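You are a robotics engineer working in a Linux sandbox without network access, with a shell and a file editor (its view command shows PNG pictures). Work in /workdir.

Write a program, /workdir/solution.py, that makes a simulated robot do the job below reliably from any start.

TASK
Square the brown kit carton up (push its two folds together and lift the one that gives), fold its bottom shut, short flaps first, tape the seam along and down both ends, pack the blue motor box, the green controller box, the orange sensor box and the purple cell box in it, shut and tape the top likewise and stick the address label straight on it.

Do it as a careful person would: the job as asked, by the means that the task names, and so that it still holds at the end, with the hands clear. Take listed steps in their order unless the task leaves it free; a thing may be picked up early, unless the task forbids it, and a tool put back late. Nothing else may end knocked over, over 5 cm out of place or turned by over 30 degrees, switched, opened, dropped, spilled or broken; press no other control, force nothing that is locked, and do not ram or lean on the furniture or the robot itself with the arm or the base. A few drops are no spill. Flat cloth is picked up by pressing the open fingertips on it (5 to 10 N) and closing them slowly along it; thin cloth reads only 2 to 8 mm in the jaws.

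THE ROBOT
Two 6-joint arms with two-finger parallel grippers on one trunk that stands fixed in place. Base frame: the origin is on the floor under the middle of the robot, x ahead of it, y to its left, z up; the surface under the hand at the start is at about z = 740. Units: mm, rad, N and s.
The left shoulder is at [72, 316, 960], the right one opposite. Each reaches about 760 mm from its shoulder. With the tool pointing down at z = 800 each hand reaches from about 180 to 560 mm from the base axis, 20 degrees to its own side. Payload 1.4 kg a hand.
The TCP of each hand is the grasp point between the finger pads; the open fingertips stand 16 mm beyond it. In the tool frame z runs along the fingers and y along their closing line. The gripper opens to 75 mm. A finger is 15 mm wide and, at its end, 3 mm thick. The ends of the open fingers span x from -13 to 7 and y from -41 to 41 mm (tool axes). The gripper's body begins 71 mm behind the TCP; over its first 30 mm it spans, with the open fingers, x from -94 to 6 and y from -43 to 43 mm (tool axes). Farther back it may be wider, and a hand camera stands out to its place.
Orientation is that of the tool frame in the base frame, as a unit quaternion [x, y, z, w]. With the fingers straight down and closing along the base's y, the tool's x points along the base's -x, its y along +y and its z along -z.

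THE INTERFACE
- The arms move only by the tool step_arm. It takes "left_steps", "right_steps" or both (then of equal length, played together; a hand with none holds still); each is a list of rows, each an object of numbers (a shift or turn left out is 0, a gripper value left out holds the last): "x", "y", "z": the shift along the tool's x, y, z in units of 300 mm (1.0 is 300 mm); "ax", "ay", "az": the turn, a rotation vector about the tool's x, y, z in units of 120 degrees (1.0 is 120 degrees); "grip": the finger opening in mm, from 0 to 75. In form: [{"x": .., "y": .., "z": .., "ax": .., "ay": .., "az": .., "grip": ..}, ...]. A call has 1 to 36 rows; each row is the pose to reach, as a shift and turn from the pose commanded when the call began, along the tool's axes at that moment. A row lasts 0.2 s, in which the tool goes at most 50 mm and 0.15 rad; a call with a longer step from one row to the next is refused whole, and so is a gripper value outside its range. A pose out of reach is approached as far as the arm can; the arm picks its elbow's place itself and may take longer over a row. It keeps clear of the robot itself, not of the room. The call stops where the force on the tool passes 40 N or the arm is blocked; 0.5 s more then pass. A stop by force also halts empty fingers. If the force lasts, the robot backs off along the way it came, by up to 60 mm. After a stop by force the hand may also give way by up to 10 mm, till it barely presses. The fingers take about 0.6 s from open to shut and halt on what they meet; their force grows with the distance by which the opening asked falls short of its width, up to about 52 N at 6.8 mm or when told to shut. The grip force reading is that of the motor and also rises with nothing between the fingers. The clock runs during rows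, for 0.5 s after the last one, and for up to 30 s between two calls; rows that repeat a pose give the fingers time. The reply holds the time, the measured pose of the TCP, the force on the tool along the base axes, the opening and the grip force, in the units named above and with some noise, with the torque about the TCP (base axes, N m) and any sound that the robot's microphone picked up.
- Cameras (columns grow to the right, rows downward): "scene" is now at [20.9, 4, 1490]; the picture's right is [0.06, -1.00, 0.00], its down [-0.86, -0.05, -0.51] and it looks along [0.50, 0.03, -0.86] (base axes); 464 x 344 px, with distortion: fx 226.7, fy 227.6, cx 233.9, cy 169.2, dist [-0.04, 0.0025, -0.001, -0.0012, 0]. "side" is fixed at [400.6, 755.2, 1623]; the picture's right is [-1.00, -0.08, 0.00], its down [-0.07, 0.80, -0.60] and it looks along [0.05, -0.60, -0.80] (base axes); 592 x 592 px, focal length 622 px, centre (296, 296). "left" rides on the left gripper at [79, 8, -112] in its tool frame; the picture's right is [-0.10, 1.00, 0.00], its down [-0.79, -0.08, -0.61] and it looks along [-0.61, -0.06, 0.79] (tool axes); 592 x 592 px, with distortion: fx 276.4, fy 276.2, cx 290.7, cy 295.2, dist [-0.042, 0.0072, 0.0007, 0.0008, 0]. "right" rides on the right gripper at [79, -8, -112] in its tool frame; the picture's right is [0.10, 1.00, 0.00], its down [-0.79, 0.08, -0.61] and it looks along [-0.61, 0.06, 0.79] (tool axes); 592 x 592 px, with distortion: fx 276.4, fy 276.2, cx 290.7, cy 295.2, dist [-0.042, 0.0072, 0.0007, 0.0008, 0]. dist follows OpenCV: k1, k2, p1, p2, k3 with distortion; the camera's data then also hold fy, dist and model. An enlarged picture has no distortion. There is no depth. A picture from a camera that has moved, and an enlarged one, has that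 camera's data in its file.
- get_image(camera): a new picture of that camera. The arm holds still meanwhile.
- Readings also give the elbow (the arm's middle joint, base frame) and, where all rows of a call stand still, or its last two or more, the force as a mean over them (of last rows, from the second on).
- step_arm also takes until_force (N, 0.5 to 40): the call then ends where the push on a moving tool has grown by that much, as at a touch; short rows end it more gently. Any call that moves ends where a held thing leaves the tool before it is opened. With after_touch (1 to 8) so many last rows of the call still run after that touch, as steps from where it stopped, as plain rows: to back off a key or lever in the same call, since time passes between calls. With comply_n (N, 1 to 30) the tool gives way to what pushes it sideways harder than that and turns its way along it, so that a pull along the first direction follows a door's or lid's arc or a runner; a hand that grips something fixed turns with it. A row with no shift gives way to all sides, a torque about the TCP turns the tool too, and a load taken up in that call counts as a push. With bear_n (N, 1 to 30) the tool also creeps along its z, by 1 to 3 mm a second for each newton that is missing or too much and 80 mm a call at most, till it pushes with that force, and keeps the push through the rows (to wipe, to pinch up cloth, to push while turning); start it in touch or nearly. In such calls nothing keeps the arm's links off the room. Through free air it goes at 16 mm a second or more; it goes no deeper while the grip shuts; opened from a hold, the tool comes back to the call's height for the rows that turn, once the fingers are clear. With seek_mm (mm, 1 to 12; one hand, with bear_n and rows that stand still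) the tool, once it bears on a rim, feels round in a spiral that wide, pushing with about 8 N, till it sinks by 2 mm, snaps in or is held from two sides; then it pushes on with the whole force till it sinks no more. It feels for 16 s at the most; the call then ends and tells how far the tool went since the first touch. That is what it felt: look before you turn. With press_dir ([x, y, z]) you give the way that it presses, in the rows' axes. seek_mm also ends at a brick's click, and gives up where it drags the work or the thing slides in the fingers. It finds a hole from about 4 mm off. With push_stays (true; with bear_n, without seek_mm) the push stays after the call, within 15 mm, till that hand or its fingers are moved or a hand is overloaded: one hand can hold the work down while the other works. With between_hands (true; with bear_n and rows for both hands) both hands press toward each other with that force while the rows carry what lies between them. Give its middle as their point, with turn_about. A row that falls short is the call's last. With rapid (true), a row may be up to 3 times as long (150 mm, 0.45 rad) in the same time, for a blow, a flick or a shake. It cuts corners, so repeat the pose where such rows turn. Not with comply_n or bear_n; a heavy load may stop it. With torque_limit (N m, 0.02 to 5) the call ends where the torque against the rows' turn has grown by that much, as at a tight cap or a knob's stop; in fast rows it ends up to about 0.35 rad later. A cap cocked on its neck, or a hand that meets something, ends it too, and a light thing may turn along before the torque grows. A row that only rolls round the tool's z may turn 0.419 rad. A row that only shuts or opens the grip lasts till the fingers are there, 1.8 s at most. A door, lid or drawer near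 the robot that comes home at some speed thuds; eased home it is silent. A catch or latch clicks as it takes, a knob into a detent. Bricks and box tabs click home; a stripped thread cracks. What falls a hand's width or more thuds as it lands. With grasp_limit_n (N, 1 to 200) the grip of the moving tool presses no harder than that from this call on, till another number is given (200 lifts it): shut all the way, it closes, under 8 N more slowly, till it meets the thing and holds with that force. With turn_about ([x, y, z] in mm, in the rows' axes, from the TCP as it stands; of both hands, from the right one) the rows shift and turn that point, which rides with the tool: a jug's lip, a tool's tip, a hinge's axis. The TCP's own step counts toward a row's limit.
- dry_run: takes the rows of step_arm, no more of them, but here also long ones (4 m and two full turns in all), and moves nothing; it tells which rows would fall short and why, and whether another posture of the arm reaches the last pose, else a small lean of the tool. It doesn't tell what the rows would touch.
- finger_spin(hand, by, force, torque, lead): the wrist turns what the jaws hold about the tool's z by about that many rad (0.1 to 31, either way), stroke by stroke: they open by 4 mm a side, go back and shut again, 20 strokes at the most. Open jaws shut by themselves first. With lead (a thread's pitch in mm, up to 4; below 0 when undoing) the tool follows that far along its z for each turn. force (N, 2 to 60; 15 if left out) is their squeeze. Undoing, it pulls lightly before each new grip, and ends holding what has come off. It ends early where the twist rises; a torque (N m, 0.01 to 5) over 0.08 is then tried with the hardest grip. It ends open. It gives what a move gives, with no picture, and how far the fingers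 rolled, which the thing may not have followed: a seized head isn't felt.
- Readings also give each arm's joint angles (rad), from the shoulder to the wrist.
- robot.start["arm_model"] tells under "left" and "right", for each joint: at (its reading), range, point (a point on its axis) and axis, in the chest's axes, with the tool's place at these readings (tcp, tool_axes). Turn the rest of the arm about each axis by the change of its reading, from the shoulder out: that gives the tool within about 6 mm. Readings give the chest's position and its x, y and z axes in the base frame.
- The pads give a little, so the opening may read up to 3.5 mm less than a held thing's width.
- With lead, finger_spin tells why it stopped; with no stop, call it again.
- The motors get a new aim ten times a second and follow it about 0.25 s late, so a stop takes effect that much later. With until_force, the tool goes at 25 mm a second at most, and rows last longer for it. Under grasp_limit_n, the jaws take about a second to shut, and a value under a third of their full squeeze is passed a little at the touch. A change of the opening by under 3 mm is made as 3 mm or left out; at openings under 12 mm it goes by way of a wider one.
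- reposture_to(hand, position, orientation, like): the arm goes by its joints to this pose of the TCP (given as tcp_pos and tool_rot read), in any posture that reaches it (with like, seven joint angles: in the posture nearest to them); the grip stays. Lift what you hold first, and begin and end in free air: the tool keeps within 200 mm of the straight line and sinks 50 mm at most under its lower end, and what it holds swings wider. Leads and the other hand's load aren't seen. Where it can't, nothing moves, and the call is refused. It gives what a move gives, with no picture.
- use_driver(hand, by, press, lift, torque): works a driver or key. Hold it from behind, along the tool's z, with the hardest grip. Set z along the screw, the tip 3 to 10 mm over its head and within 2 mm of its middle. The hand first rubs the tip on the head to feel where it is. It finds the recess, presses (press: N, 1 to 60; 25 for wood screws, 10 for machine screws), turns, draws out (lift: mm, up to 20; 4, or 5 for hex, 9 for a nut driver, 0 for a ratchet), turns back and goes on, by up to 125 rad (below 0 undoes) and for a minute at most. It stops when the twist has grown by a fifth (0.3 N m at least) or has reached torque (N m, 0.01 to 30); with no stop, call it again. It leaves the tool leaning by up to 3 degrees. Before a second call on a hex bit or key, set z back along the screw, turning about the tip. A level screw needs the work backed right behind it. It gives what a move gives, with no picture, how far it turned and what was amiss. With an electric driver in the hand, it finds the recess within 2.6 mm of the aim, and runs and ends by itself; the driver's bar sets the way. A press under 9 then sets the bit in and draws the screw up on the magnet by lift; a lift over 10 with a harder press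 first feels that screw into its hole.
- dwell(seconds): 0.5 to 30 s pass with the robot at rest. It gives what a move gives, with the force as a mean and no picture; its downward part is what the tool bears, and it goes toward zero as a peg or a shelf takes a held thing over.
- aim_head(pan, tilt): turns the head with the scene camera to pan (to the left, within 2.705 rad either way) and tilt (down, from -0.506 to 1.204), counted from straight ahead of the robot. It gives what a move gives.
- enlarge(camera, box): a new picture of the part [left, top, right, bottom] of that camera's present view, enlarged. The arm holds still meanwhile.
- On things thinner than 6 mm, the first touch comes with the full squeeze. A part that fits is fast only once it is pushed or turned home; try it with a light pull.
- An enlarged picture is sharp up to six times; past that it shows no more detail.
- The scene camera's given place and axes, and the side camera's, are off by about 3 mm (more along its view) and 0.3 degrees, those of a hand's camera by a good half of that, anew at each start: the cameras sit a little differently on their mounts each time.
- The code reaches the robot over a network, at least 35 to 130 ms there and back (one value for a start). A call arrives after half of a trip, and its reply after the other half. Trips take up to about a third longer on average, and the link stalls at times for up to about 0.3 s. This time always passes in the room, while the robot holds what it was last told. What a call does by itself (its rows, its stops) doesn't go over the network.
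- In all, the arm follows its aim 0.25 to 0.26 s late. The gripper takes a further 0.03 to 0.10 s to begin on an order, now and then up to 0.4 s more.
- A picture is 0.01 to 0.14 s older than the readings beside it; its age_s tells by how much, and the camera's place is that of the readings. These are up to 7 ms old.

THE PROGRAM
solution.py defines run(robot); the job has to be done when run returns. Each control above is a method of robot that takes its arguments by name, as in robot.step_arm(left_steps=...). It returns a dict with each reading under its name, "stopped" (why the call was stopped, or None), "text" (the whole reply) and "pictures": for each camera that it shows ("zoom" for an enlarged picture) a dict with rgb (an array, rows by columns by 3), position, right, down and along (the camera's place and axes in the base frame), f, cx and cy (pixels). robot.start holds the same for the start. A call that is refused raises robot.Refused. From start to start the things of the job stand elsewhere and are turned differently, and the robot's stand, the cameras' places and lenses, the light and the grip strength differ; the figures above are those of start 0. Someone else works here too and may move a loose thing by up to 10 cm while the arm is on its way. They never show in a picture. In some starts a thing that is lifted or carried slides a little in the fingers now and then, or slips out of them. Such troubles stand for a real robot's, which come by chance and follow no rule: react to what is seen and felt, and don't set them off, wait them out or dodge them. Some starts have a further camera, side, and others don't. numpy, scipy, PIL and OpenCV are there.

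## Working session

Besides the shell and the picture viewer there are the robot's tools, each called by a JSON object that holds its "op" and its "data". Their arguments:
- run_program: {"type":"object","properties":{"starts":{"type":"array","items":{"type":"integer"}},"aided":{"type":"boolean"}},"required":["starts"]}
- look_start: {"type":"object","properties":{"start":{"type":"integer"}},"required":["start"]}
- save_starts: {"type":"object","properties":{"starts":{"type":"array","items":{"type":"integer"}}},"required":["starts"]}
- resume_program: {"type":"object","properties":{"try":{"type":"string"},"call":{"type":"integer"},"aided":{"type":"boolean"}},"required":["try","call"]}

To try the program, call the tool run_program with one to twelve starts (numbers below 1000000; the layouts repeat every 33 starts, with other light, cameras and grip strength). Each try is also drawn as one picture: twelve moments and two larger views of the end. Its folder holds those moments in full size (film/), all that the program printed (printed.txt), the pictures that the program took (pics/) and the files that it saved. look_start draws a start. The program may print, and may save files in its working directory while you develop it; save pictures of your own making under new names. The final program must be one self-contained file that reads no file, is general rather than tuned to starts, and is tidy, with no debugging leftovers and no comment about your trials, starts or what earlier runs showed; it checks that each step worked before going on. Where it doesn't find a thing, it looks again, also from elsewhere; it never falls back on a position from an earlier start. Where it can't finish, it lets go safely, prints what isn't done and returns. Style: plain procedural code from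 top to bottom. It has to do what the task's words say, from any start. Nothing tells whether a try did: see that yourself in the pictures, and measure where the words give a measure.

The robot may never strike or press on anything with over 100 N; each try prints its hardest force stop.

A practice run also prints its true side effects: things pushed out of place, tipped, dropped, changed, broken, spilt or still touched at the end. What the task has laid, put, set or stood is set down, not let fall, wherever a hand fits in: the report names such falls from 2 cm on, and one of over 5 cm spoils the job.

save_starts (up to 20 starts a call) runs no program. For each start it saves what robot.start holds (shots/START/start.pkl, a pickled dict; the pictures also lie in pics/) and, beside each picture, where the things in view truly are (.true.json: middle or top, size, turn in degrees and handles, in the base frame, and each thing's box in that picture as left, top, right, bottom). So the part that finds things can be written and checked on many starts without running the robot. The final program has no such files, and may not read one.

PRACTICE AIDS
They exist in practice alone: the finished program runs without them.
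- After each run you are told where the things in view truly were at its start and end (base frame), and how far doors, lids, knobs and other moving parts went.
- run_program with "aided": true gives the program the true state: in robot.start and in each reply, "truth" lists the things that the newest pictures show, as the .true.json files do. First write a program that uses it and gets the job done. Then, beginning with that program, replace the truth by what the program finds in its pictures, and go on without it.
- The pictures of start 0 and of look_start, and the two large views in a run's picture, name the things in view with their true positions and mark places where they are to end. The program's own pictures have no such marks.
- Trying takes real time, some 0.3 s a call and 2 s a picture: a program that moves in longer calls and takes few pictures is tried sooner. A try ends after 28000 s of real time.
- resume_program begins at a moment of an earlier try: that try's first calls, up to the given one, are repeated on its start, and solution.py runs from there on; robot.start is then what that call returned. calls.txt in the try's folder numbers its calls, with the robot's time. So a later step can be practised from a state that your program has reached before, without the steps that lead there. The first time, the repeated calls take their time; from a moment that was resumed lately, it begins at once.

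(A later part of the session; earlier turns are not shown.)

```bash
cd /workdir; cat src/square.py src/turn.py
```

```text
# ---------------------------------------------------------------- sliding the carton with the fingertips

EDGE = vec(6, 0, 16)
OTHER = {"left": "right", "right": "left"}


def leaning(u, inward, ahead=0.0):
    """Fingers down, leaning along u and closing along it, with the camera toward the robot."""
    return rot(u, ahead) @ tool_axes(math.tan(math.radians(inward)) * u - Z, np.cross(u, Z))


def from_side(hand, u, lean, ahead):
    """Fingers pointing down, inward from the hand's own side and a little ahead, with the camera outward."""
    inward = SIDE[hand] * u
    return rot(u, ahead) @ tool_axes(math.sin(math.radians(lean)) * inward - math.cos(math.radians(lean)) * Z, -inward)


def foot_of(x):
    """The spot under the middle of the lying carton's lowest wall, and the way along that wall."""
    u = heading(x[2])[0]
    return vec(x[0], x[1], TABLE) - SHORT / 2 * math.cos(math.radians(x[3])) * u, u


def tip_on_carton(hand, stance, x, ahead, lean, across):
    """A fingertip's pose on top of the flat carton, or else on a wall at the hand's own side, and the way that it presses."""
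    o, u = foot_of(x)
    s, w = SIDE[hand], np.cross(Z, u)
    if stance == "lying" and x[3] < 45:
        return tip_pose(o + (10 + across) * w + (20 - 90 * s) * u + (10 - 2 * s) * Z, leaning(u, s * (10 + lean), ahead)), -Z
    if stance == "lying":
        return tip_pose(o - s * (HALF[0] + 2) * u + 16 * Z, leaning(u, s * (35 + lean / 2), ahead)), s * u
    spot = vec(x[0], x[1], TABLE + (95 if stance == "bottom up" else 80)) + s * (HALF[1] + 2) * w
    return tip_pose(spot, from_side(hand, heading(0.4 * x[2] - 90 + 12 * s)[0], 48 + lean / 2, ahead)), -s * w


def slide_with_tips(goal):
    """Slides and turns the carton on the table with a fingertip of each hand on it."""
    stance, x = S["carton"]

    def on(hand, how, t, gap=0.0, up=0.0, push=0.0, pull=0.0):
        (T, into), (after, _) = (tip_on_carton(hand, stance, x + k * (goal - x), *how) for k in (t, t + 0.1))
        way = after[:3, 3] - T[:3, 3]
        return pressing(hand, shifted(T, up * Z - gap * into), push * into + pull * way / (np.linalg.norm(way) + 1))

    def ease(hand, how):
        keys = [on(hand, how, t, *off) for t in (0, 1) for off in ((15, 0), (22, 50))] + [on(hand, how, 0.5)]
        return ease_of({hand: keys}, 0, ("carton", "table"), {hand: [on(hand, how, t, 0, 0, 6, 3) for t in (0, 1)]})

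    holds = [(ahead, lean, across) for lean in (0, 15, 28) for ahead in (0, 15, 30, -12) for across in (-40, 0, 32)]
    chosen = {h: easiest(holds, lambda how: ease(h, how), 8) for h in HANDS}
    print('tips',stance,x,goal,chosen)
    if min(score for score, _ in chosen.values()) < -20:
        raise Trouble("the carton is out of the hands' reach")

    def both(*step):
        return {h: on(h, chosen[h][1], *step) for h in HANDS}

    travel(both(0, 22, 50), grips={h: 0 for h in HANDS})
    if not carton_stayed(12):
        return
    pull = 3 if x[3] < 45 else 1.5 if ("front", TOP) in S["flaps"] else 0.5
    together([both(0, 15), both(0, -2), both(0, 0, 0, 6)] + [both(t, 0, 0, 6, pull) for t in (0.05, 0.25, 0.5, 0.75, 1)], speed=100); show('slid'); film('slid')
    now = {h: where(h) for h in HANDS}
    move({h: [T, shifted(T, both(1, 15)[h][:3, 3] - both(1)[h][:3, 3])] for h, T in now.items()}, speed=120)
    back_off()
    carton_is(stance, goal)
    find_carton()


def slide_till(ease, places):
    """Slides the carton with the fingertips to the first of some places where a step is easy, if it isn't where it stands."""
    stance, x = S["carton"]
    carton_is(stance, x - vec(0, 0, 180 * round((x[2] - places[0][2]) / 180), 0))

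    def easy(x):
        return min(carton_room(stance, x), ease(x))

    if easy(S["carton"][1]) > 8:
        return
    best, goal = easiest([vec(*place, x[3]) for place in places], easy, 16)
    print('slide till',x,goal,best)
    for _ in range(4):
        if easy(S["carton"][1]) > min(5, best - 6):
            return
        slide_with_tips(vec(*goal[:3], S["carton"][1][3]))
    if easy(S["carton"][1]) < -30:
        raise Trouble("I can't slide the carton to where I can work on it")


# ---------------------------------------------------------------- squaring the carton up

def fold_poses(x, hand, height=8.0):
    """For the hand that swings a short wall up: the other hand's pose as a stop at the foot, its own at an angle of the wall, and the way to its side."""
    o, u = foot_of(x)
    out, ahead = -SIDE[hand] * u, np.clip((x[0] - 445) / 2.5, 0, 25)

    def arc(angle, hinge=o + (LONG / 2 + 2) * out + height * Z):
        swung = math.cos(math.radians(angle)) * out + math.sin(math.radians(angle)) * Z
        return tip_pose(hinge + SHORT * swung - min(5, angle / 2.4) * Z, leaning(u, 35 * SIDE[hand], ahead))

    return tip_pose(o - 118 * out, leaning(u, -35 * SIDE[hand], ahead)), arc, out


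def swinging(x):
    """The hand that has to swing the walls toward the square, and the angle at which its wall stands."""
    return ("left", 180 - x[3]) if x[3] > 90 else ("right", x[3] * (x[3] > 8))


def squaring_ease(x):
    hand, start = swinging(x)
    stop, arc, out = fold_poses(x, hand)
    first = shifted(arc(start), 8 * out)
    keys = {OTHER[hand]: [shifted(stop, 90 * Z), stop, shifted(stop, 120 * Z - 100 * out)], hand: [shifted(first, 60 * Z), first, arc(98), arc(140)]}
    pressed = {OTHER[hand]: [pressing(OTHER[hand], stop, 16 * out - 23 * Z)],
               hand: [pressing(hand, arc(start), -np.interp(start, (5, 25), (32, 11)) * out), pressing(hand, arc(140), -2 * out - 12 * Z)]}
    return ease_of(keys, 0, ("carton", "table"), pressed)


def swing_walls(over, height):
    """Pushes the two folds together, lifts the one that gives and takes it over past the square, so that the carton stays up.
    Tells whether the finger stayed on the fold."""
    x = S["carton"][1]
    hand, start = swinging(x)
    other = OTHER[hand]
    stop, arc, out = fold_poses(x, hand, 2 if start else height)
    first = shifted(arc(start), (14 if start else 6) * out)
    travel({other: shifted(stop, 90 * Z), hand: shifted(first, 60 * Z)}, grips={h: 0 for h in HANDS})
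    if not carton_stayed(4):
        return False
    move({other: [shifted(stop, 15 * Z), shifted(stop, -5 * Z)], hand: [shifted(first, 15 * Z), first]}, speed=90)
    settle({hand: first}, 0.8)
    lag = (S["aim"][hand][:3, 3] - first[:3, 3]) * Z
    stop = tip_pose(at(where(other), TIP), stop[:3, :3])
    move({other: pressing(other, stop, -20 * Z), hand: pressing(hand, shifted(arc(start), lag - 8 * out), (-1 if start else -3) * out)}, speed=70)
    hinge = at(where(hand), TIP) - at(arc(start, 0 * Z), TIP)
    show('touch'); print('start',start,'hinge',(hinge-foot_of(x)[0])@out,hinge[2],'stop',(at(stop,TIP)-foot_of(x)[0])@out,at(stop,TIP)[2])

    def both(angle, push):
        T = arc(angle, hinge)
        return {other: pressing(other, stop, push / 2 * out - (12 + push / 3) * Z), hand: pressing(hand, T, push * unit(at(stop, TIP) - at(T, TIP)))}

    for steps in (((0, 30), (4.5, 32)), ((8, 28), (13, 18), (25, 11)), ((45, 7), (70, 6), (92, 5))):
        steps = [step for step in steps if step[0] >= start]
        stopped = steps and together([both(*step) for step in steps], speed=90)
        show(f'arc{steps[-1:]}',[hand])
        if stopped or (steps and not start and steps[-1][1] > 10 and (at(where(hand), TIP) - at(S["aim"][hand], TIP)) @ out < steps[-1][1]):
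            back_off()
            find_carton()
            return False
    hinge = at(where(hand), TIP) - at(arc(91, 0 * Z), TIP)
    move({other: pressing(other, stop, 3 * out - 10 * Z), hand: [pressing(hand, arc(98, hinge), -a * out - b * Z) for a, b in ((4.5, 4), (3, 14))]}, speed=70)
    stop = where(other)
    move({other: [stop, shifted(stop, 30 * Z - 20 * out), shifted(stop, 120 * Z - 100 * out)]}, speed=150)
    move({hand: [pressing(hand, arc(angle, hinge), -2 * out - 12 * Z) for angle in (110, 121, over)]}, speed=70); show('over',[hand]); film('over')
    call("dwell", seconds=6)
    move({hand: [arc(over, hinge)] + [shifted(arc(angle, hinge), 6 * Z) for angle in (120, 105, 90)]}, speed=80)
    back_off([hand])
    carton_is("lying", [*foot_of(x)[0][:2], x[2], 90])
    find_carton()
    return True


def square_up():
    over = 133.0
    for height in (8, 8, 5, 8, 11, 5, 8, 11):
        x = S["carton"][1]
        middle = foot_of(x * (0, 0, 0, 1) + (0, 0, -90, 0))[0][1]
        places = [(a, b - middle, yaw) for a in (445, 425, 465, 405, 485) for b in range(-40, 121, 10) for yaw in (-90, -80, -100, -70)]
        slide_till(squaring_ease, sorted(places, key=lambda p: abs(p[0] - 445) + abs(p[1] + middle - 10) + 3 * abs(p[2] + 90)))
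        hand = swinging(S["carton"][1])[0]
        whole = swing_walls(over, height)
        angle = S["carton"][1][3]
        if abs(angle - 90) < 4.5:
            return
        if whole and abs(angle - 90) < 25:
            over = np.clip(over + SIDE[hand] * (angle - 90), 122, 146)
    if abs(angle - 90) > 10:
        raise Trouble("the carton doesn't stay square")


# ---------------------------------------------------------------- turning the carton over

HEEL = vec(-10, 0, 16)


def squeeze_pose(point, inward, dip):
    """Both fingertips on an end wall, their line dip off the upright; the fingers stay nearly level, as they slide otherwise."""
    slant = max(math.radians(64), math.acos(min(1.0, 0.22 / math.sin(math.radians(np.clip(dip, 5, 90))))))
    ahead = np.cross(Z, inward) * -np.sign(inward[1])
    d = math.cos(math.radians(dip)) * ahead - math.sin(math.radians(dip)) * Z
    return tip_pose(point, tool_axes(math.cos(slant) * d + math.sin(slant) * inward, -inward), HEEL)


def bearing(p):
    """The way from between the shoulders to a place, in degrees; both arms reach alike across it."""
    return math.degrees(math.atan2(p[1], p[0] - 60))


TURNS = {"lying": ("bottom up", -90, 90), "bottom up": ("on end", 0, -90), "on end": ("upright", 0, -90)}
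SQUEEZE = 14.0


def plan_turn(stance, x, goal, facing, spot):
    """A quarter turn between the hands, which take the carton at a spot so far ahead of and above its middle, turn it to face
    a way, tip it over and set it down at goal. Gives how easy that is, the hands' poses along it, and the carton's numbers after it."""
    then, yaw, angle = TURNS[stance]
    skew = (x[2] - yaw - facing + 90) % 180 - 90
    level = pose(carton_pose(stance, x)[:3, 3], rot(Z, facing + skew))
    corners = np.vstack([at(inv(level) @ T, CORNERS * half) for T, half in tube(stance, x).values()])
    half, after = HALF[int(yaw == 0)], vec(*goal, facing + yaw, 90)

    def hold(hand, dip, t, straight=1.0, gap=0.0, push=0.0, up=0.0):
        R = rot(Z, facing + skew * (1 - straight)) @ rot(Y, angle * t)
        middle = vec(*(x[:2] + (t + straight) / 2 * (goal - x[:2])), TABLE + up - (corners @ R[2]).min())
        own = np.interp(straight, (0, 1), (np.clip(facing + skew, *sorted((bearing(x) / 2 - 4, bearing(x) / 2 + 4))), facing))
        inward, front = -SIDE[hand] * R[:, 1], -SIDE[hand] * rot(Z, own) @ Y
        shear = spot[1] / math.tan(math.radians(x[3])) if push == 0 and t == 0 and stance == "lying" else 0
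        point = middle + R @ vec(spot[0], -shear, spot[1]) - (half + gap + 20 * np.linalg.norm(inward - front)) * inward
        return pressing(hand, squeeze_pose(point, front, dip), push * inward + 0.03 * up * Z, HEEL)

    def dip_at(hand, t):
        for dip in range(114, 83, -6) if (angle < 0) == (t == 0) else range(15, 46, 6):
            if all(reach_margin(hand, [hold(hand, dip, t, *how)]) > 0.05 for how in ((t, 35, 0, 15), (1, 0, SQUEEZE, -6 * t), (1, 0, SQUEEZE, 25))):
                return dip

    ends = {h: (dip_at(h, 0), dip_at(h, 1)) for h in HANDS}
    if None in ends["left"] + ends["right"]:
        return -1000, None, None
    sweep = np.sign(angle) * min(78, *(abs(b - a) for a, b in ends.values()))

    def both(t, straight=1.0, **how):
        return {h: hold(h, (sum(ends[h]) - sweep) / 2 + sweep * t, t, straight, **how) for h in HANDS}

    keys = [both(0, 0, gap=20), both(0), both(1), both(1, gap=20)]
    free = min(12, carton_room(then, after) - 5, *(room(h, [k[h] for k in keys], 40, ["carton"]) for h in HANDS))
    return free + min(0.3 * abs(sweep), 1.5 * (abs(sweep) - 54)), both, after


def turning(both):
    """The hands' poses for a quarter turn, in its parts: beside the carton, taking it up, tipping it, setting it down, letting go."""
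    return ([both(0, 0, gap=35, up=15), both(0, 0, gap=18)],
            [both(0, 0), both(0, 0, push=0.6 * SQUEEZE), both(0, 0.5, push=0.6 * SQUEEZE), both(0, push=SQUEEZE), both(0, push=SQUEEZE, up=25)],
            [both(t, push=SQUEEZE, up=25) for t in np.linspace(0, 1, 7)[1:]],
            [both(1, push=SQUEEZE * 0.7, up=-6)],
            [both(1), both(1, gap=35, up=15)])


def best_turn(stance, x):
    spots = {"lying": [(-32, 10), (-32, 30)], "bottom up": [(30, 33)], "on end": [(31, 28), (31, 10)]}[stance]
    plans = []
    for dx, dy, share, spot in itertools.product((0, -20, 25, 50), (0, -25, 25), (0.3, 0.8), spots):
        goal = vec(420 + dx, dy)
        score, both, after = plan_turn(stance, x, goal, share * bearing(goal), spot)
        if both:
            plans.append((score - 0.04 * math.hypot(dx, dy), both, after))
    for score, both, after in sorted(plans, key=lambda plan: -plan[0]):
        parts = turning(both)
        if min(reach_margin(h, poses) for h, poses in by_hand(sum(parts, [])).items()) > 0.015:
            return score, parts, after
    return -1000, None, None


def quarter_turn():
    """Tips the carton over between the hands to its next stance; where that isn't easy, slides it to the middle instead."""
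    stance, x = S["carton"]
    score, parts, after = best_turn(stance, x)
    print('turn',stance,x,after,score)
    yaw = TURNS[stance][1] + 180 * round((x[2] - TURNS[stance][1]) / 180)
    middle = easiest([vec(a, b, yaw, x[3]) for a in (450, 430) for b in (0, -20, 20)], lambda x: carton_room(stance, x), 25)[1]
    if parts is None or (score < 15 and np.abs(middle - x).max() > 30):
        return slide_with_tips(middle)
    beside, up, over, down, off = parts
    travel(beside[0], grips={h: 40 for h in HANDS})
    if not carton_stayed(9):
        return
    move(beside[1], speed=120)
    settle(beside[1], 2.5)
    together(up, speed=80); show('lifted'); film('li')
    together(over, speed=120); show('turned'); film('tu')
    together(down, speed=60); show('down'); film('do')
    together(off, speed=100)
    carton_is(TURNS[stance][0], after)
    find_carton([stance])


def tip_over(stance):
    for _ in range(9):
        if S["carton"][0] == stance:
            return
        quarter_turn()
        mark(S["carton"][0].replace(' ','_'))
    raise Trouble("I can't turn the carton over")


def slide(goal):
    """Pinches a standing long flap near one end and slides the carton over the table with it."""
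    stance, x = S["carton"]

    def hold(side, end, lean, t):
        o, u, w = mouth(stance, x + t * (goal - x))
        return pose(o + side * (SHORT + CARD) / 2 * w + end * 60 * u + 54 * Z, rot(w, end * lean) @ tool_axes(-Z, end * u))

    def ease(choice):
        hand, *how = choice
        ways = [hold(*how, t) for t in np.linspace(0, 1, 5)]
        return min(40, ease_of({hand: ways + [shifted(T, 55 * Z) for T in ways[::4]]}, 50)) - abs(how[2] - 40) / 4

    score, (hand, *how) = easiest(itertools.product(HANDS, (-1, 1), (-1, 1), (40, 48, 20)), ease, 40)
    print('slide',x,goal,hand,how,score)
    if score < -20:
        if np.abs(goal - x).max() < 15:
            raise Trouble("the carton is out of the hands' reach")
        return slide((x + goal) / 2)
    first, last = hold(*how, 0), hold(*how, 1)
    travel({**PARK, hand: shifted(first, 55 * Z)}, grips={hand: 50})
    if not carton_stayed(10):
        return
    move({hand: first}, speed=120)
    settle({hand: first}, 3)
    move({}, grips={hand: 0}, grasp_limit_n=25); show('pinched',[hand])
    if width(hand) > 1:
        move({hand: [hold(*how, t) for t in np.linspace(0, 1, 7)[1:]]}, speed=110, turn=0.6)
        settle({hand: last}, 3); show('slid',[hand])
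        carton_is(stance, goal)
    move({}, grips={hand: 40})
    move({hand: shifted(S["aim"][hand], 55 * Z)})
    find_carton()


def bring_carton(ease, xs, yaws):
    """Slides the standing carton to the nearest place where a step is easy, if it isn't where it stands."""
    stance, x = S["carton"]

    def easy(x):
        free = carton_room(stance, x) - 5
        return free - 30 if free < -5 else min(free, ease(x))

    x = x - vec(0, 0, 180 * round((x[2] - yaws[0]) / 180), 0)
    carton_is(stance, x)
    places = sorted((vec(*p, x[3]) for p in itertools.product(xs, range(-80, 121, 20), yaws)),
                    key=lambda p: np.linalg.norm((p - x)[:2]) + 3 * abs(p[0] - xs[0]) + 5 * abs(p[2] - yaws[0]))
    if min(yaws) - 3 < x[2] < max(yaws) + 3 and easy(x) > 6:
        return
    best, goal = easiest(places, easy, 11)
    print('bring',x,goal,best)
    for _ in range(5):
        x = S["carton"][1]
        if np.abs((x - goal) * (1, 1, 2, 0)).max() < 25 and easy(x) > min(best - 5, 3):
            return
        slide(goal)
    if easy(S["carton"][1]) < -30:
        raise Trouble("I can't slide the carton to where I can work on it")
```

```bash
cd /workdir; cat src/flaps.py src/tape.py
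```

```text
# ---------------------------------------------------------------- folding flaps

def on_flap(hinge, inward, angle, R, radius=None):
    """A fingertip on the outside of a flap that is folded in by an angle: the tool's pose, and the ways into and along the flap."""
    a = math.radians(angle)
    along, into = math.cos(a) * Z + math.sin(a) * inward, math.cos(a) * inward - math.sin(a) * Z
    radius = radius or np.interp(angle, (-45, 0, 35, 60, 90), (75, 57, 62, 60, 54))
    return tip_pose(hinge + radius * along - np.interp(angle, (110, 165), (4, 11)) * into, R), np.array([into, along])


def on_short_flaps(o, u, w, angle):
    return {h: on_flap(o - SIDE[h] * (LONG + CARD) / 2 * u - CARD * Z + 12 * w, SIDE[h] * u, angle,
                       from_side(h, u, np.interp(angle, (110, 165), (30, 11)), 12)) for h in HANDS}


def on_long_flaps(o, u, w, angle):
    R = {"left": rot(Z, 25) @ from_side("left", -w, 55, 0), "right": from_side("right", -w, 50, 0)}
    return {h: on_flap(o - 10 * u + SIDE[h] * (SHORT + CARD) / 2 * w, -SIDE[h] * w, angle, R[h]) for h in HANDS}


def pushing(step, push=0.0, up=0.0):
    return {h: pressing(h, shifted(T, up * Z), push * ways[0]) for h, (T, ways) in step.items()}


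def shortfall(hand, T, tip, ways):
    """How far a point of the tool lags behind its place along some ways, in mm and as the pushes in N that would make up for it."""
    lag = ways @ (at(T, tip) - at(where(hand), tip))
    softness = np.array([ways @ (at(pressing(hand, T, way, tip), tip) - at(T, tip)) for way in ways])
    return lag, np.linalg.solve(softness.T, lag)


def fold(step, angles, push):
    """Both hands fold their flaps in, equally hard and as hard as the creases turn out to need; gives that push, or None if they stick."""
    slip = dict.fromkeys(HANDS, 0.5)
    for angle in angles:
        share = min(1.0, angle / 15)
        for _ in range(4):
            if move({h: pressing(h, T, vec(share * push, share * slip[h]) @ ways) for h, (T, ways) in step(angle).items()}, speed=110):
                return None
            lags = {h: shortfall(h, T, TIP, ways) for h, (T, ways) in step(angle).items()}
            if DEV.get('film')==2: snap('s','side',vec(420,0,900),420)
            tell('%d %.1f '%(angle,push)+str({h[0]:(lags[h][0].round().tolist(),round(float(slip[h]),1)) for h in HANDS}))
            if share < 1:
                break
            if push == 13 and sum(lag[0] for lag, _ in lags.values()) > 22:
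                return None
            push = float(np.clip(push + 0.4 * sum(need[0] for _, need in lags.values()), 3, 13))
            slip = {h: np.clip(slip[h] + 0.6 * lags[h][1][1], -2, 3) for h in HANDS}
            if max(lag.max() for lag, _ in lags.values()) < (8 if angle < 80 else 12):
                break
    return push


def short_flaps_ease(stance, x):
    steps = [(on_short_flaps(*mouth(stance, x), angle), *how) for angle, *how in ((-35, 0, 50), (-35, 0, 0), (20, 7, 0), (86, 7, 0), (150, 6, 0), (60, 0, 70))]
    return ease_of(by_hand([pushing(step, 0, up) for step, _, up in steps]), 40, pressed=by_hand([pushing(*step) for step in steps]))


def fold_short_flaps(end, seconds):
    """Folds both short flaps well past level and holds them there, so that they spring back to level. Tells whether they went in."""
    stance = S["carton"][0]
    bring_carton(lambda x: short_flaps_ease(stance, x), (410, 390, 430, 370, 450), (-90, -80, -100, -110))
    frame = mouth(*S["carton"])

    def step(angle):
        return on_short_flaps(*frame, angle)

    travel(pushing(step(-35), 0, 50), grips={h: 40 for h in HANDS})
    if not carton_stayed():
        return False
    together([pushing(step(-35)), pushing(step(-12))], speed=100)
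    push = fold(step, (6, 20, 35, 50), 5.5)
    if push:
        move({}, grips={h: 0 for h in HANDS})
        push = fold(step, (68, 86, 105, 125), push)
    if push:
        together([pushing(step(angle), push) for angle in (138, 150)], speed=110); film('deep')
        call("dwell", seconds=seconds)
        together([pushing(step(138)), pushing(step(120)), pushing(step(95)), pushing(step(60), 0, 20), pushing(step(60), 0, 70)], speed=120)
        S["flaps"].update(folded(SHORT_FLAPS, end, 92))
    else:
        back_off()
    find_carton(folds=[] if push else [folded(SHORT_FLAPS, end, 45)]); film('short')
    return bool(push)


def finger_across(o, u, w, beyond, push, up=0.0, along=-45.0):
    """The left fingers lying nearly flat over the left long flap, their tips so far beyond the seam."""
    T = tip_pose(o + along * u - beyond * w + (2 + up) * Z, rot(Z, 25) @ from_side("left", -w, 70, 0), EDGE)
    return pressing("left", T, -push * Z, EDGE)


def long_flaps_ease(stance, x):
    frame = mouth(stance, x)
    steps = [(on_long_flaps(*frame, angle), *how) for angle, *how in ((-28, 0, 40), (-28, 0, 0), (18, 10, 0), (90, 10, 0))]
    keys, pressed = by_hand([pushing(step, 0, up) for step, _, up in steps]), by_hand([pushing(*step) for step in steps])
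    keys["left"].append(finger_across(*frame, -48, 0, 0, 10))
    pressed["left"] += [finger_across(*frame, 20, 24), finger_across(*frame, -48, 24, 0, 10)]
    return ease_of(keys, 70, pressed=pressed)


def fold_long_flaps(end):
    """Folds both long flaps down; the left fingers end across the seam and hold them there. Tells whether that worked."""
    o, u, w = mouth(*S["carton"])

    def step(angle):
        return on_long_flaps(o, u, w, angle)

    together([pushing(step(-28)), pushing(step(-10))], speed=100)
    push = fold(step, (6, 18, 30), 7.8)
    if push:
        S["flaps"].update(folded(LONG_FLAPS, end, 45))
        push = fold(step, (43, 58, 74, 90), push)
    aside = on_flap(o + 40 * u - (SHORT + CARD) / 2 * w, w, 90, step(90)["right"][0][:3, :3], 50)[0]
    held = (push and not move({"left": finger_across(o, u, w, -28, push + 4), "right": pressing("right", aside, -(push + 2) * Z)}, speed=80)
            and not move({"left": [finger_across(o, u, w, -14, push - 1, 9), finger_across(o, u, w, 20, 4, 16), finger_across(o, u, w, 20, 2 * push + 4)]}, speed=80))
    tip = at(where("left"), EDGE) - o; show('both'); print('tip',tip@u,tip@w,tip[2])
    if not held or tip @ w > -7 or tip[2] > 12:
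        back_off()
        find_carton(folds=[folded(LONG_FLAPS, end, angle) for angle in (0, 20, 45)])
        return False
    T = where("right")
    move({"right": [T, shifted(T, 25 * Z - 25 * w), shifted(T, 70 * Z - 110 * w)]}, speed=150)
    S["flaps"].update(folded(WALLS, end, 90))
    carton_is(*S["carton"])
    return True


# ---------------------------------------------------------------- the tape gun

GUN_HOLD = pose([-196, 33.5, -4], tool_axes(vec(0.2, 0, -0.98), X))
GUN_BALLS = np.array([[0, 0, z, 14] for z in (-13, 13)] + [[x, 33.5, 0, 18] for x in (-235, -260, -285)] + [[-32, 14, 0, 28]]
                     + [[-107 + 28 * math.cos(a), 58.5 + 28 * math.sin(a), z, 27] for a in range(6) for z in (-5, 5)], float)
ROLLER, HANDLE = 12.0, 22.0


def gun_ease(ways, hold, but="easel"):
    """How much room the gun, and the hand that holds it so, have at some poses."""
    balls = np.vstack([np.column_stack([at(G, GUN_BALLS[:, :3]), GUN_BALLS[:, 3]]) for G in ways])
    but = ("gun", "table", but)
    return min(distance(balls, blocks_but(but)), ease_of({"right": [G @ hold for G in ways]}, 40, but))


def carry_hold(ways):
    """A hold from above, the other way round than for taping, that the arm can keep through these poses of the gun."""
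    holds = [pose([back, 33.5, -4], rot(Y, -lean) @ tool_axes(-Z, -X)) for back, lean in ((-202, 20), (-199, 30), (-208, 10))]
    return easiest(holds, lambda hold: gun_ease(ways, hold), 8)


def gun_way(A, B):
    """Poses of the gun on a low way from one place to another, round the feeder."""
    A, B = (G @ pose(ROLL) for G in (A, B))
    ways = []
    for t, turn, ahead in itertools.product((0.5, 0.2, 0.8), (0.5, 0.2, 0.8), (0, -30, -60)):
        middle = pose(blend(A, B, t)[:3, 3] + ahead * X, blend(A, B, turn)[:3, :3])
        ways.append([shifted(blend(P, Q, k), 24 * Z) @ pose(-ROLL) for P, Q in ((A, middle), (middle, B)) for k in (0, 0.33, 0.67, 1)])
    return easiest(ways, lambda way: carry_hold(way)[0], 8)


def gun_rest():
    """A place for the gun well out of the carton's way, and turned so that the hand can take it the way it tapes."""
    y, z = S["places"]["label"][1, 3], S["places"]["gun"][2, 3]
    places = [pose([S["edge"] + ahead, y + aside, z], rot(Z, yaw)) @ pose(-ROLL)
              for aside in range(-40, 201, 30) for ahead in (60, 45, 80, 110) for yaw in (72, 60, 84, 48)]

    def ease(G):
        return min(gun_ease([G, shifted(G, 60 * Z)], GUN_HOLD), carry_hold([G])[0])

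    roomy = list(itertools.islice((G for G in places if ease(G) > 10), 10)) or [easiest(places, ease)[1]]
    return easiest(roomy, lambda G: gun_way(S["places"]["gun"], G)[0], 6)[1]


def take_gun(hold):
    """Grips the gun's handle; gives the tool's pose in the gun's frame, or None if the gun has been moved or was missed."""
    travel({"right": shifted(S["places"]["gun"] @ hold, 60 * Z)}, grips={"right": 50}, hold=1)
    if look_closely("right", "gun") > 18:
        return None
    T = S["places"]["gun"] @ hold
    move({"right": [shifted(T, 35 * Z), T]}, speed=100)
    settle({"right": T}); show('at gun',['right'])
    if where("right")[2, 3] < T[2, 3] + 8:
        move({}, grips={"right": 0}, grasp_limit_n=200); show('gripped',['right'])
    if not has_gun():
        move({}, grips={"right": 50})
        move({"right": shifted(T, 60 * Z)})
        return None
    S.setdefault("home", S["places"]["gun"])
    hold = inv(S["places"]["gun"]) @ where("right")
    hold[1, 3] = GUN_HOLD[1, 3]
    del S["things"]["gun"]
    holding("right", inv(hold), GUN_BALLS, 4.4, (-112, 42, -3))
    return hold


def has_gun():
    return abs(width("right") - HANDLE) < 4


def lay_gun(G, hold):
    """Lowers the gun onto the table and lets go of it."""
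    if has_gun():
        move({"right": shifted(G @ hold, 1 * Z)}, speed=70)
        settle({"right": G @ hold}, 2.5, 1); show('laid',['right'])
    S["load"], S["held"] = {}, {}
    move({}, grips={"right": 50})
    move({"right": shifted(G @ hold, 60 * Z)})
    it_is("gun", G)


def bring_gun(place):
    """Carries the gun, just clear of the top, to the place that a function gives."""
    for _ in range(6):
        goal = place()
        score, way = gun_way(S["places"]["gun"], goal); print('gun to',table_numbers(goal),score)
        hold = take_gun(carry_hold(way)[1])
        if hold is None:
            continue
        move({"right": [G @ hold for G in way]}, speed=130)
        lay_gun(goal, hold)
        if look_closely("right", "gun") < 18:
            return
    raise Trouble("I can't move the tape gun")


def gun_home():
    """Where the gun was taken from, or as near to that as other things now allow."""
    shifts = sorted(itertools.product(range(-24, 25, 12), repeat=2), key=np.linalg.norm)
    return easiest([shifted(S["home"], (a, b, 0)) for a, b in shifts], lambda G: carry_hold([G])[0], 8)[1]


def gun_in_hand(hold):
    """The gun's pose in the tool's frame as the hand's camera shows it, or None; it can slide only between the jaws' faces."""
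    pic, jaws = picture("right"), where("right") @ pose(0 * Z, rot(X, 90))
    gun, red = inv(jaws) @ where("right") @ inv(hold), hued(pic, 1, 10, 0.1)
    red -= 0.3 * (1 - np.abs(red)) * np.clip(colours(pic)[2] / 60 - 1, 0, 1)
    T, core = match(pic, [jaws], [(at(gun, CORNERS * (64.5, 10, 15.5) + (-234.5, 33.5, 0)), red), (at(gun, disc(ROLL, 36.5, [27.5])), red)])
    print('in hand', table_numbers(inv(jaws) @ T), share_of(red, core))
    return inv(where("right")) @ T @ gun if share_of(red, core) > 0.3 else None


def hold_now(hold, first):
    """The hold on the gun, allowing for how far it has slid since it was first seen in the hand."""
    now = gun_in_hand(hold)
    if first is None or now is None or gap(first, now)[0] < 4:
        return hold
    return hold @ first @ inv(now)


# ---------------------------------------------------------------- taping

END = HALF[0] + ROLLER
LEGS = {"bottom up": -58.0, "upright": -49.0}


def gun_on(o, u, w, along, up, lean):
    """The gun's pose with its roller so far toward the robot from the seam's middle and so high, and its handle leaning back."""
    x = -(rot(w, -lean) @ Z)
    return pose(o - along * u + (2 + up) * Z, np.column_stack([x, np.cross(-w, x), -w]))


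def sealing_ease(stance, x):
    (o, u, w), down = mouth(stance, x), LEGS[stance]
    stops = ((-END - 28, -45, 3, 0), (-END, down, 3, 6), (-END, 20, 7, 0), (END + 14, 14, 47, 0), (END, down, 47, -6), (END + 40, -30, 38, 0))
    ways = [gun_on(o, u, w, *stop[:3]) for stop in stops]
    pressed = [pressing("right", G @ GUN_HOLD, -stop[3] * u + 4 * Z, inv(GUN_HOLD)[:3, 3]) for G, stop in zip(ways, stops)]
    return min(long_flaps_ease(stance, x), gun_ease(ways, GUN_HOLD, "carton"), 120 * reach_margin("right", pressed))


def tape_seam(hold, first):
    """Rolls tape up the far end, along the seam and down the near end, and cuts it, while the left fingers hold the carton down.
    Gives the hold on the gun, and whether the tape was heard to unroll at the far end."""
    (o, u, w), down = mouth(*S["carton"]), LEGS[S["carton"][0]]
    axes, trim, finger = np.column_stack([-u, -w, Z]), np.zeros(3), where("left")

    def roll(stops, free=(), within=6.0, speed=70):
        """Goes by stops (along, up, lean, push along, push up), and makes up for what the roller lags on the free axes."""
        for _ in range(3):
            tools = [gun_on(o, u, w, *s[:3]) @ hold for s in stops]
            if move({"right": [pressing("right", T, axes @ (trim + (s[3], 0, s[4])), inv(hold)[:3, 3]) for T, s in zip(tools, stops)],
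                     "left": [pressing("left", finger, 0.5 * s[3] * u - 24 * Z, EDGE) for s in stops]}, speed=speed, turn=0.5):
                raise Trouble("the tape gun was held up")
            if not has_gun():
                raise Trouble("the tape gun has slipped out of the hand")
            stops = stops[-1:]
            G=where('right')@inv(hold); print(f"[{DEV['n']}] {np.array(stops[0])} at {(G[:3,3]-o-2*Z)@axes} lean {math.degrees(math.atan2(G[:3,0]@u,-G[2,0])):.0f} roll {math.degrees(math.asin(G[2,2])):.0f} trim {trim} F {force('right')@axes} L {(at(where('left'),EDGE)-o-2*Z)@axes} apart {between(*(arm_balls(h,where(h),width(h)) for h in HANDS)):.0f}",[l for l in S['reply']['text'].split('\n') if 'hear' in l])
            if not free:
                break
            lag, need = shortfall("right", tools[-1], inv(hold)[:3, 3], axes[:, free].T)
            trim[list(free)] = np.clip(trim[list(free)] + 0.7 * need, -2.5, 2.5)
            if np.abs(lag).max() < within:
                break

    travel({"right": shifted(gun_on(o, u, w, -END - 30, -20, 3) @ hold, -60 * w)}, hold=2)
    hold = hold_now(hold, first)
    for press in (6, 8, 8):
        S["heard"] = ""
        roll([(-END - 28, -45, 3, 0, 0), (-END - 14, down, 3, 0, 0)], (1, 2), speed=120)
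        roll([(-END, down, 3, 0, 0), (-END, down, 3, press, 0)])
        roll([(-END, -18, 3, press, 0.8)], (1, 2), 10)
        caught = "rip" in S["heard"]
        if caught:
            break
    roll([(-END, -8, 4, 2, 0.8), (-END + 3, 20, 7, 0.8, 0.8), (-END + 26, 20, 10, 0.8, 0)], (0, 1, 2), 9)
    trim[2] = 0
    roll([(-END + 26, ROLLER, 10, 0.8, -8)], (0, 1), 10)
    roll([(-30, ROLLER, 10, 0.8, -8)], (0, 1), 10); film('mid',o,400)
    finger = finger_across(o, u, w, -48, 0, along=10)
    move({"left": [where("left"), shifted(where("left"), 18 * Z), shifted(finger, 18 * Z), finger]}, speed=120)
    finger = where("left")
    roll([(-30, ROLLER, 10, 0.8, -8)])
    roll([(50, ROLLER, 15, 0.8, -8), (END - 32, ROLLER, 30, 0.8, -7)], (0, 1), 10)
    roll([(END - 24, ROLLER, 35, 0.5, -2), (END - 14, ROLLER + 6, 40, 0.5, 0), (END + 14, ROLLER + 2, 47, 0.5, 0), (END + 14, -22, 47, 0, -0.5)], (0, 1, 2), 8)
    trim[0] = 0
    roll([(END, -22, 47, 0, 0), (END, -22, 47, -6, 0)])
    roll([(END, down, 47, -6, -0.8)], (1, 2), 10); film('down',o-END*u,400)
    S["heard"] = ""
    for lean in (41, 37, 33, 28):
        roll([(END, down, lean, -5, 0)])
        if "snap" in S["heard"]:
            break
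    trim[:] = 0
    roll([(END + 4, down, 38, 0, 0), (END + 40, -30, 38, 0, 0), (END + 40, 45, 28, 0, 0)], speed=120); film('off',o,400)
    return hold, caught


def lift_gun():
    """Takes the gun up for taping; gives the hold on it and how it was first seen in the hand."""
    for _ in range(6):
        if gun_ease([S["places"]["gun"], shifted(S["places"]["gun"], 60 * Z)], GUN_HOLD) < -5:
            bring_gun(gun_rest)
        hold = take_gun(GUN_HOLD)
        if hold is None:
            continue
        first = gun_in_hand(hold)
        move({"right": shifted(S["places"]["gun"] @ hold, 70 * Z)}, speed=100)
        if has_gun():
            return hold, first
        lay_gun(S["places"]["gun"], hold)
        look_closely("right", "gun")
    raise Trouble("I can't take the tape gun")


def seal(end):
    """Folds the long flaps and tapes them down. Tells whether they stay down with the tape over both ends."""
    stance = S["carton"][0]
    for _ in range(4):
        bring_carton(lambda x: sealing_ease(stance, x), (430, 415, 445, 400, 460), (-22, -28, -15))
        travel(pushing(on_long_flaps(*mouth(*S["carton"]), -28), 0, 40), grips={"left": 0, "right": 70})
        if carton_stayed():
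            break
    if not fold_long_flaps(end):
        return False
    mark('long%d' % end)
    hold, caught = tape_seam(*lift_gun())
    rest = S["places"]["gun"]
    back_off(["left"])
    travel({"left": PARK["left"], "right": shifted(rest @ hold, 70 * Z)})
    lay_gun(rest, hold)
    find_carton(folds=[folded(LONG_FLAPS, end, 45)])
    return caught and S["flaps"]["front", end] == 90


def shut(end):
    """Folds an end shut, short flaps first, and tapes it. Short flaps that stand in the long ones' way are folded again for longer."""
    for seconds in (10, 16, 24, 30, 30):
        if S["flaps"].get(("front", end), 0) < 30:
            if not fold_short_flaps(end, seconds):
                continue
            mark('short%d' % end)
        if seal(end):
            return
    raise Trouble("the flaps don't stay shut")
```

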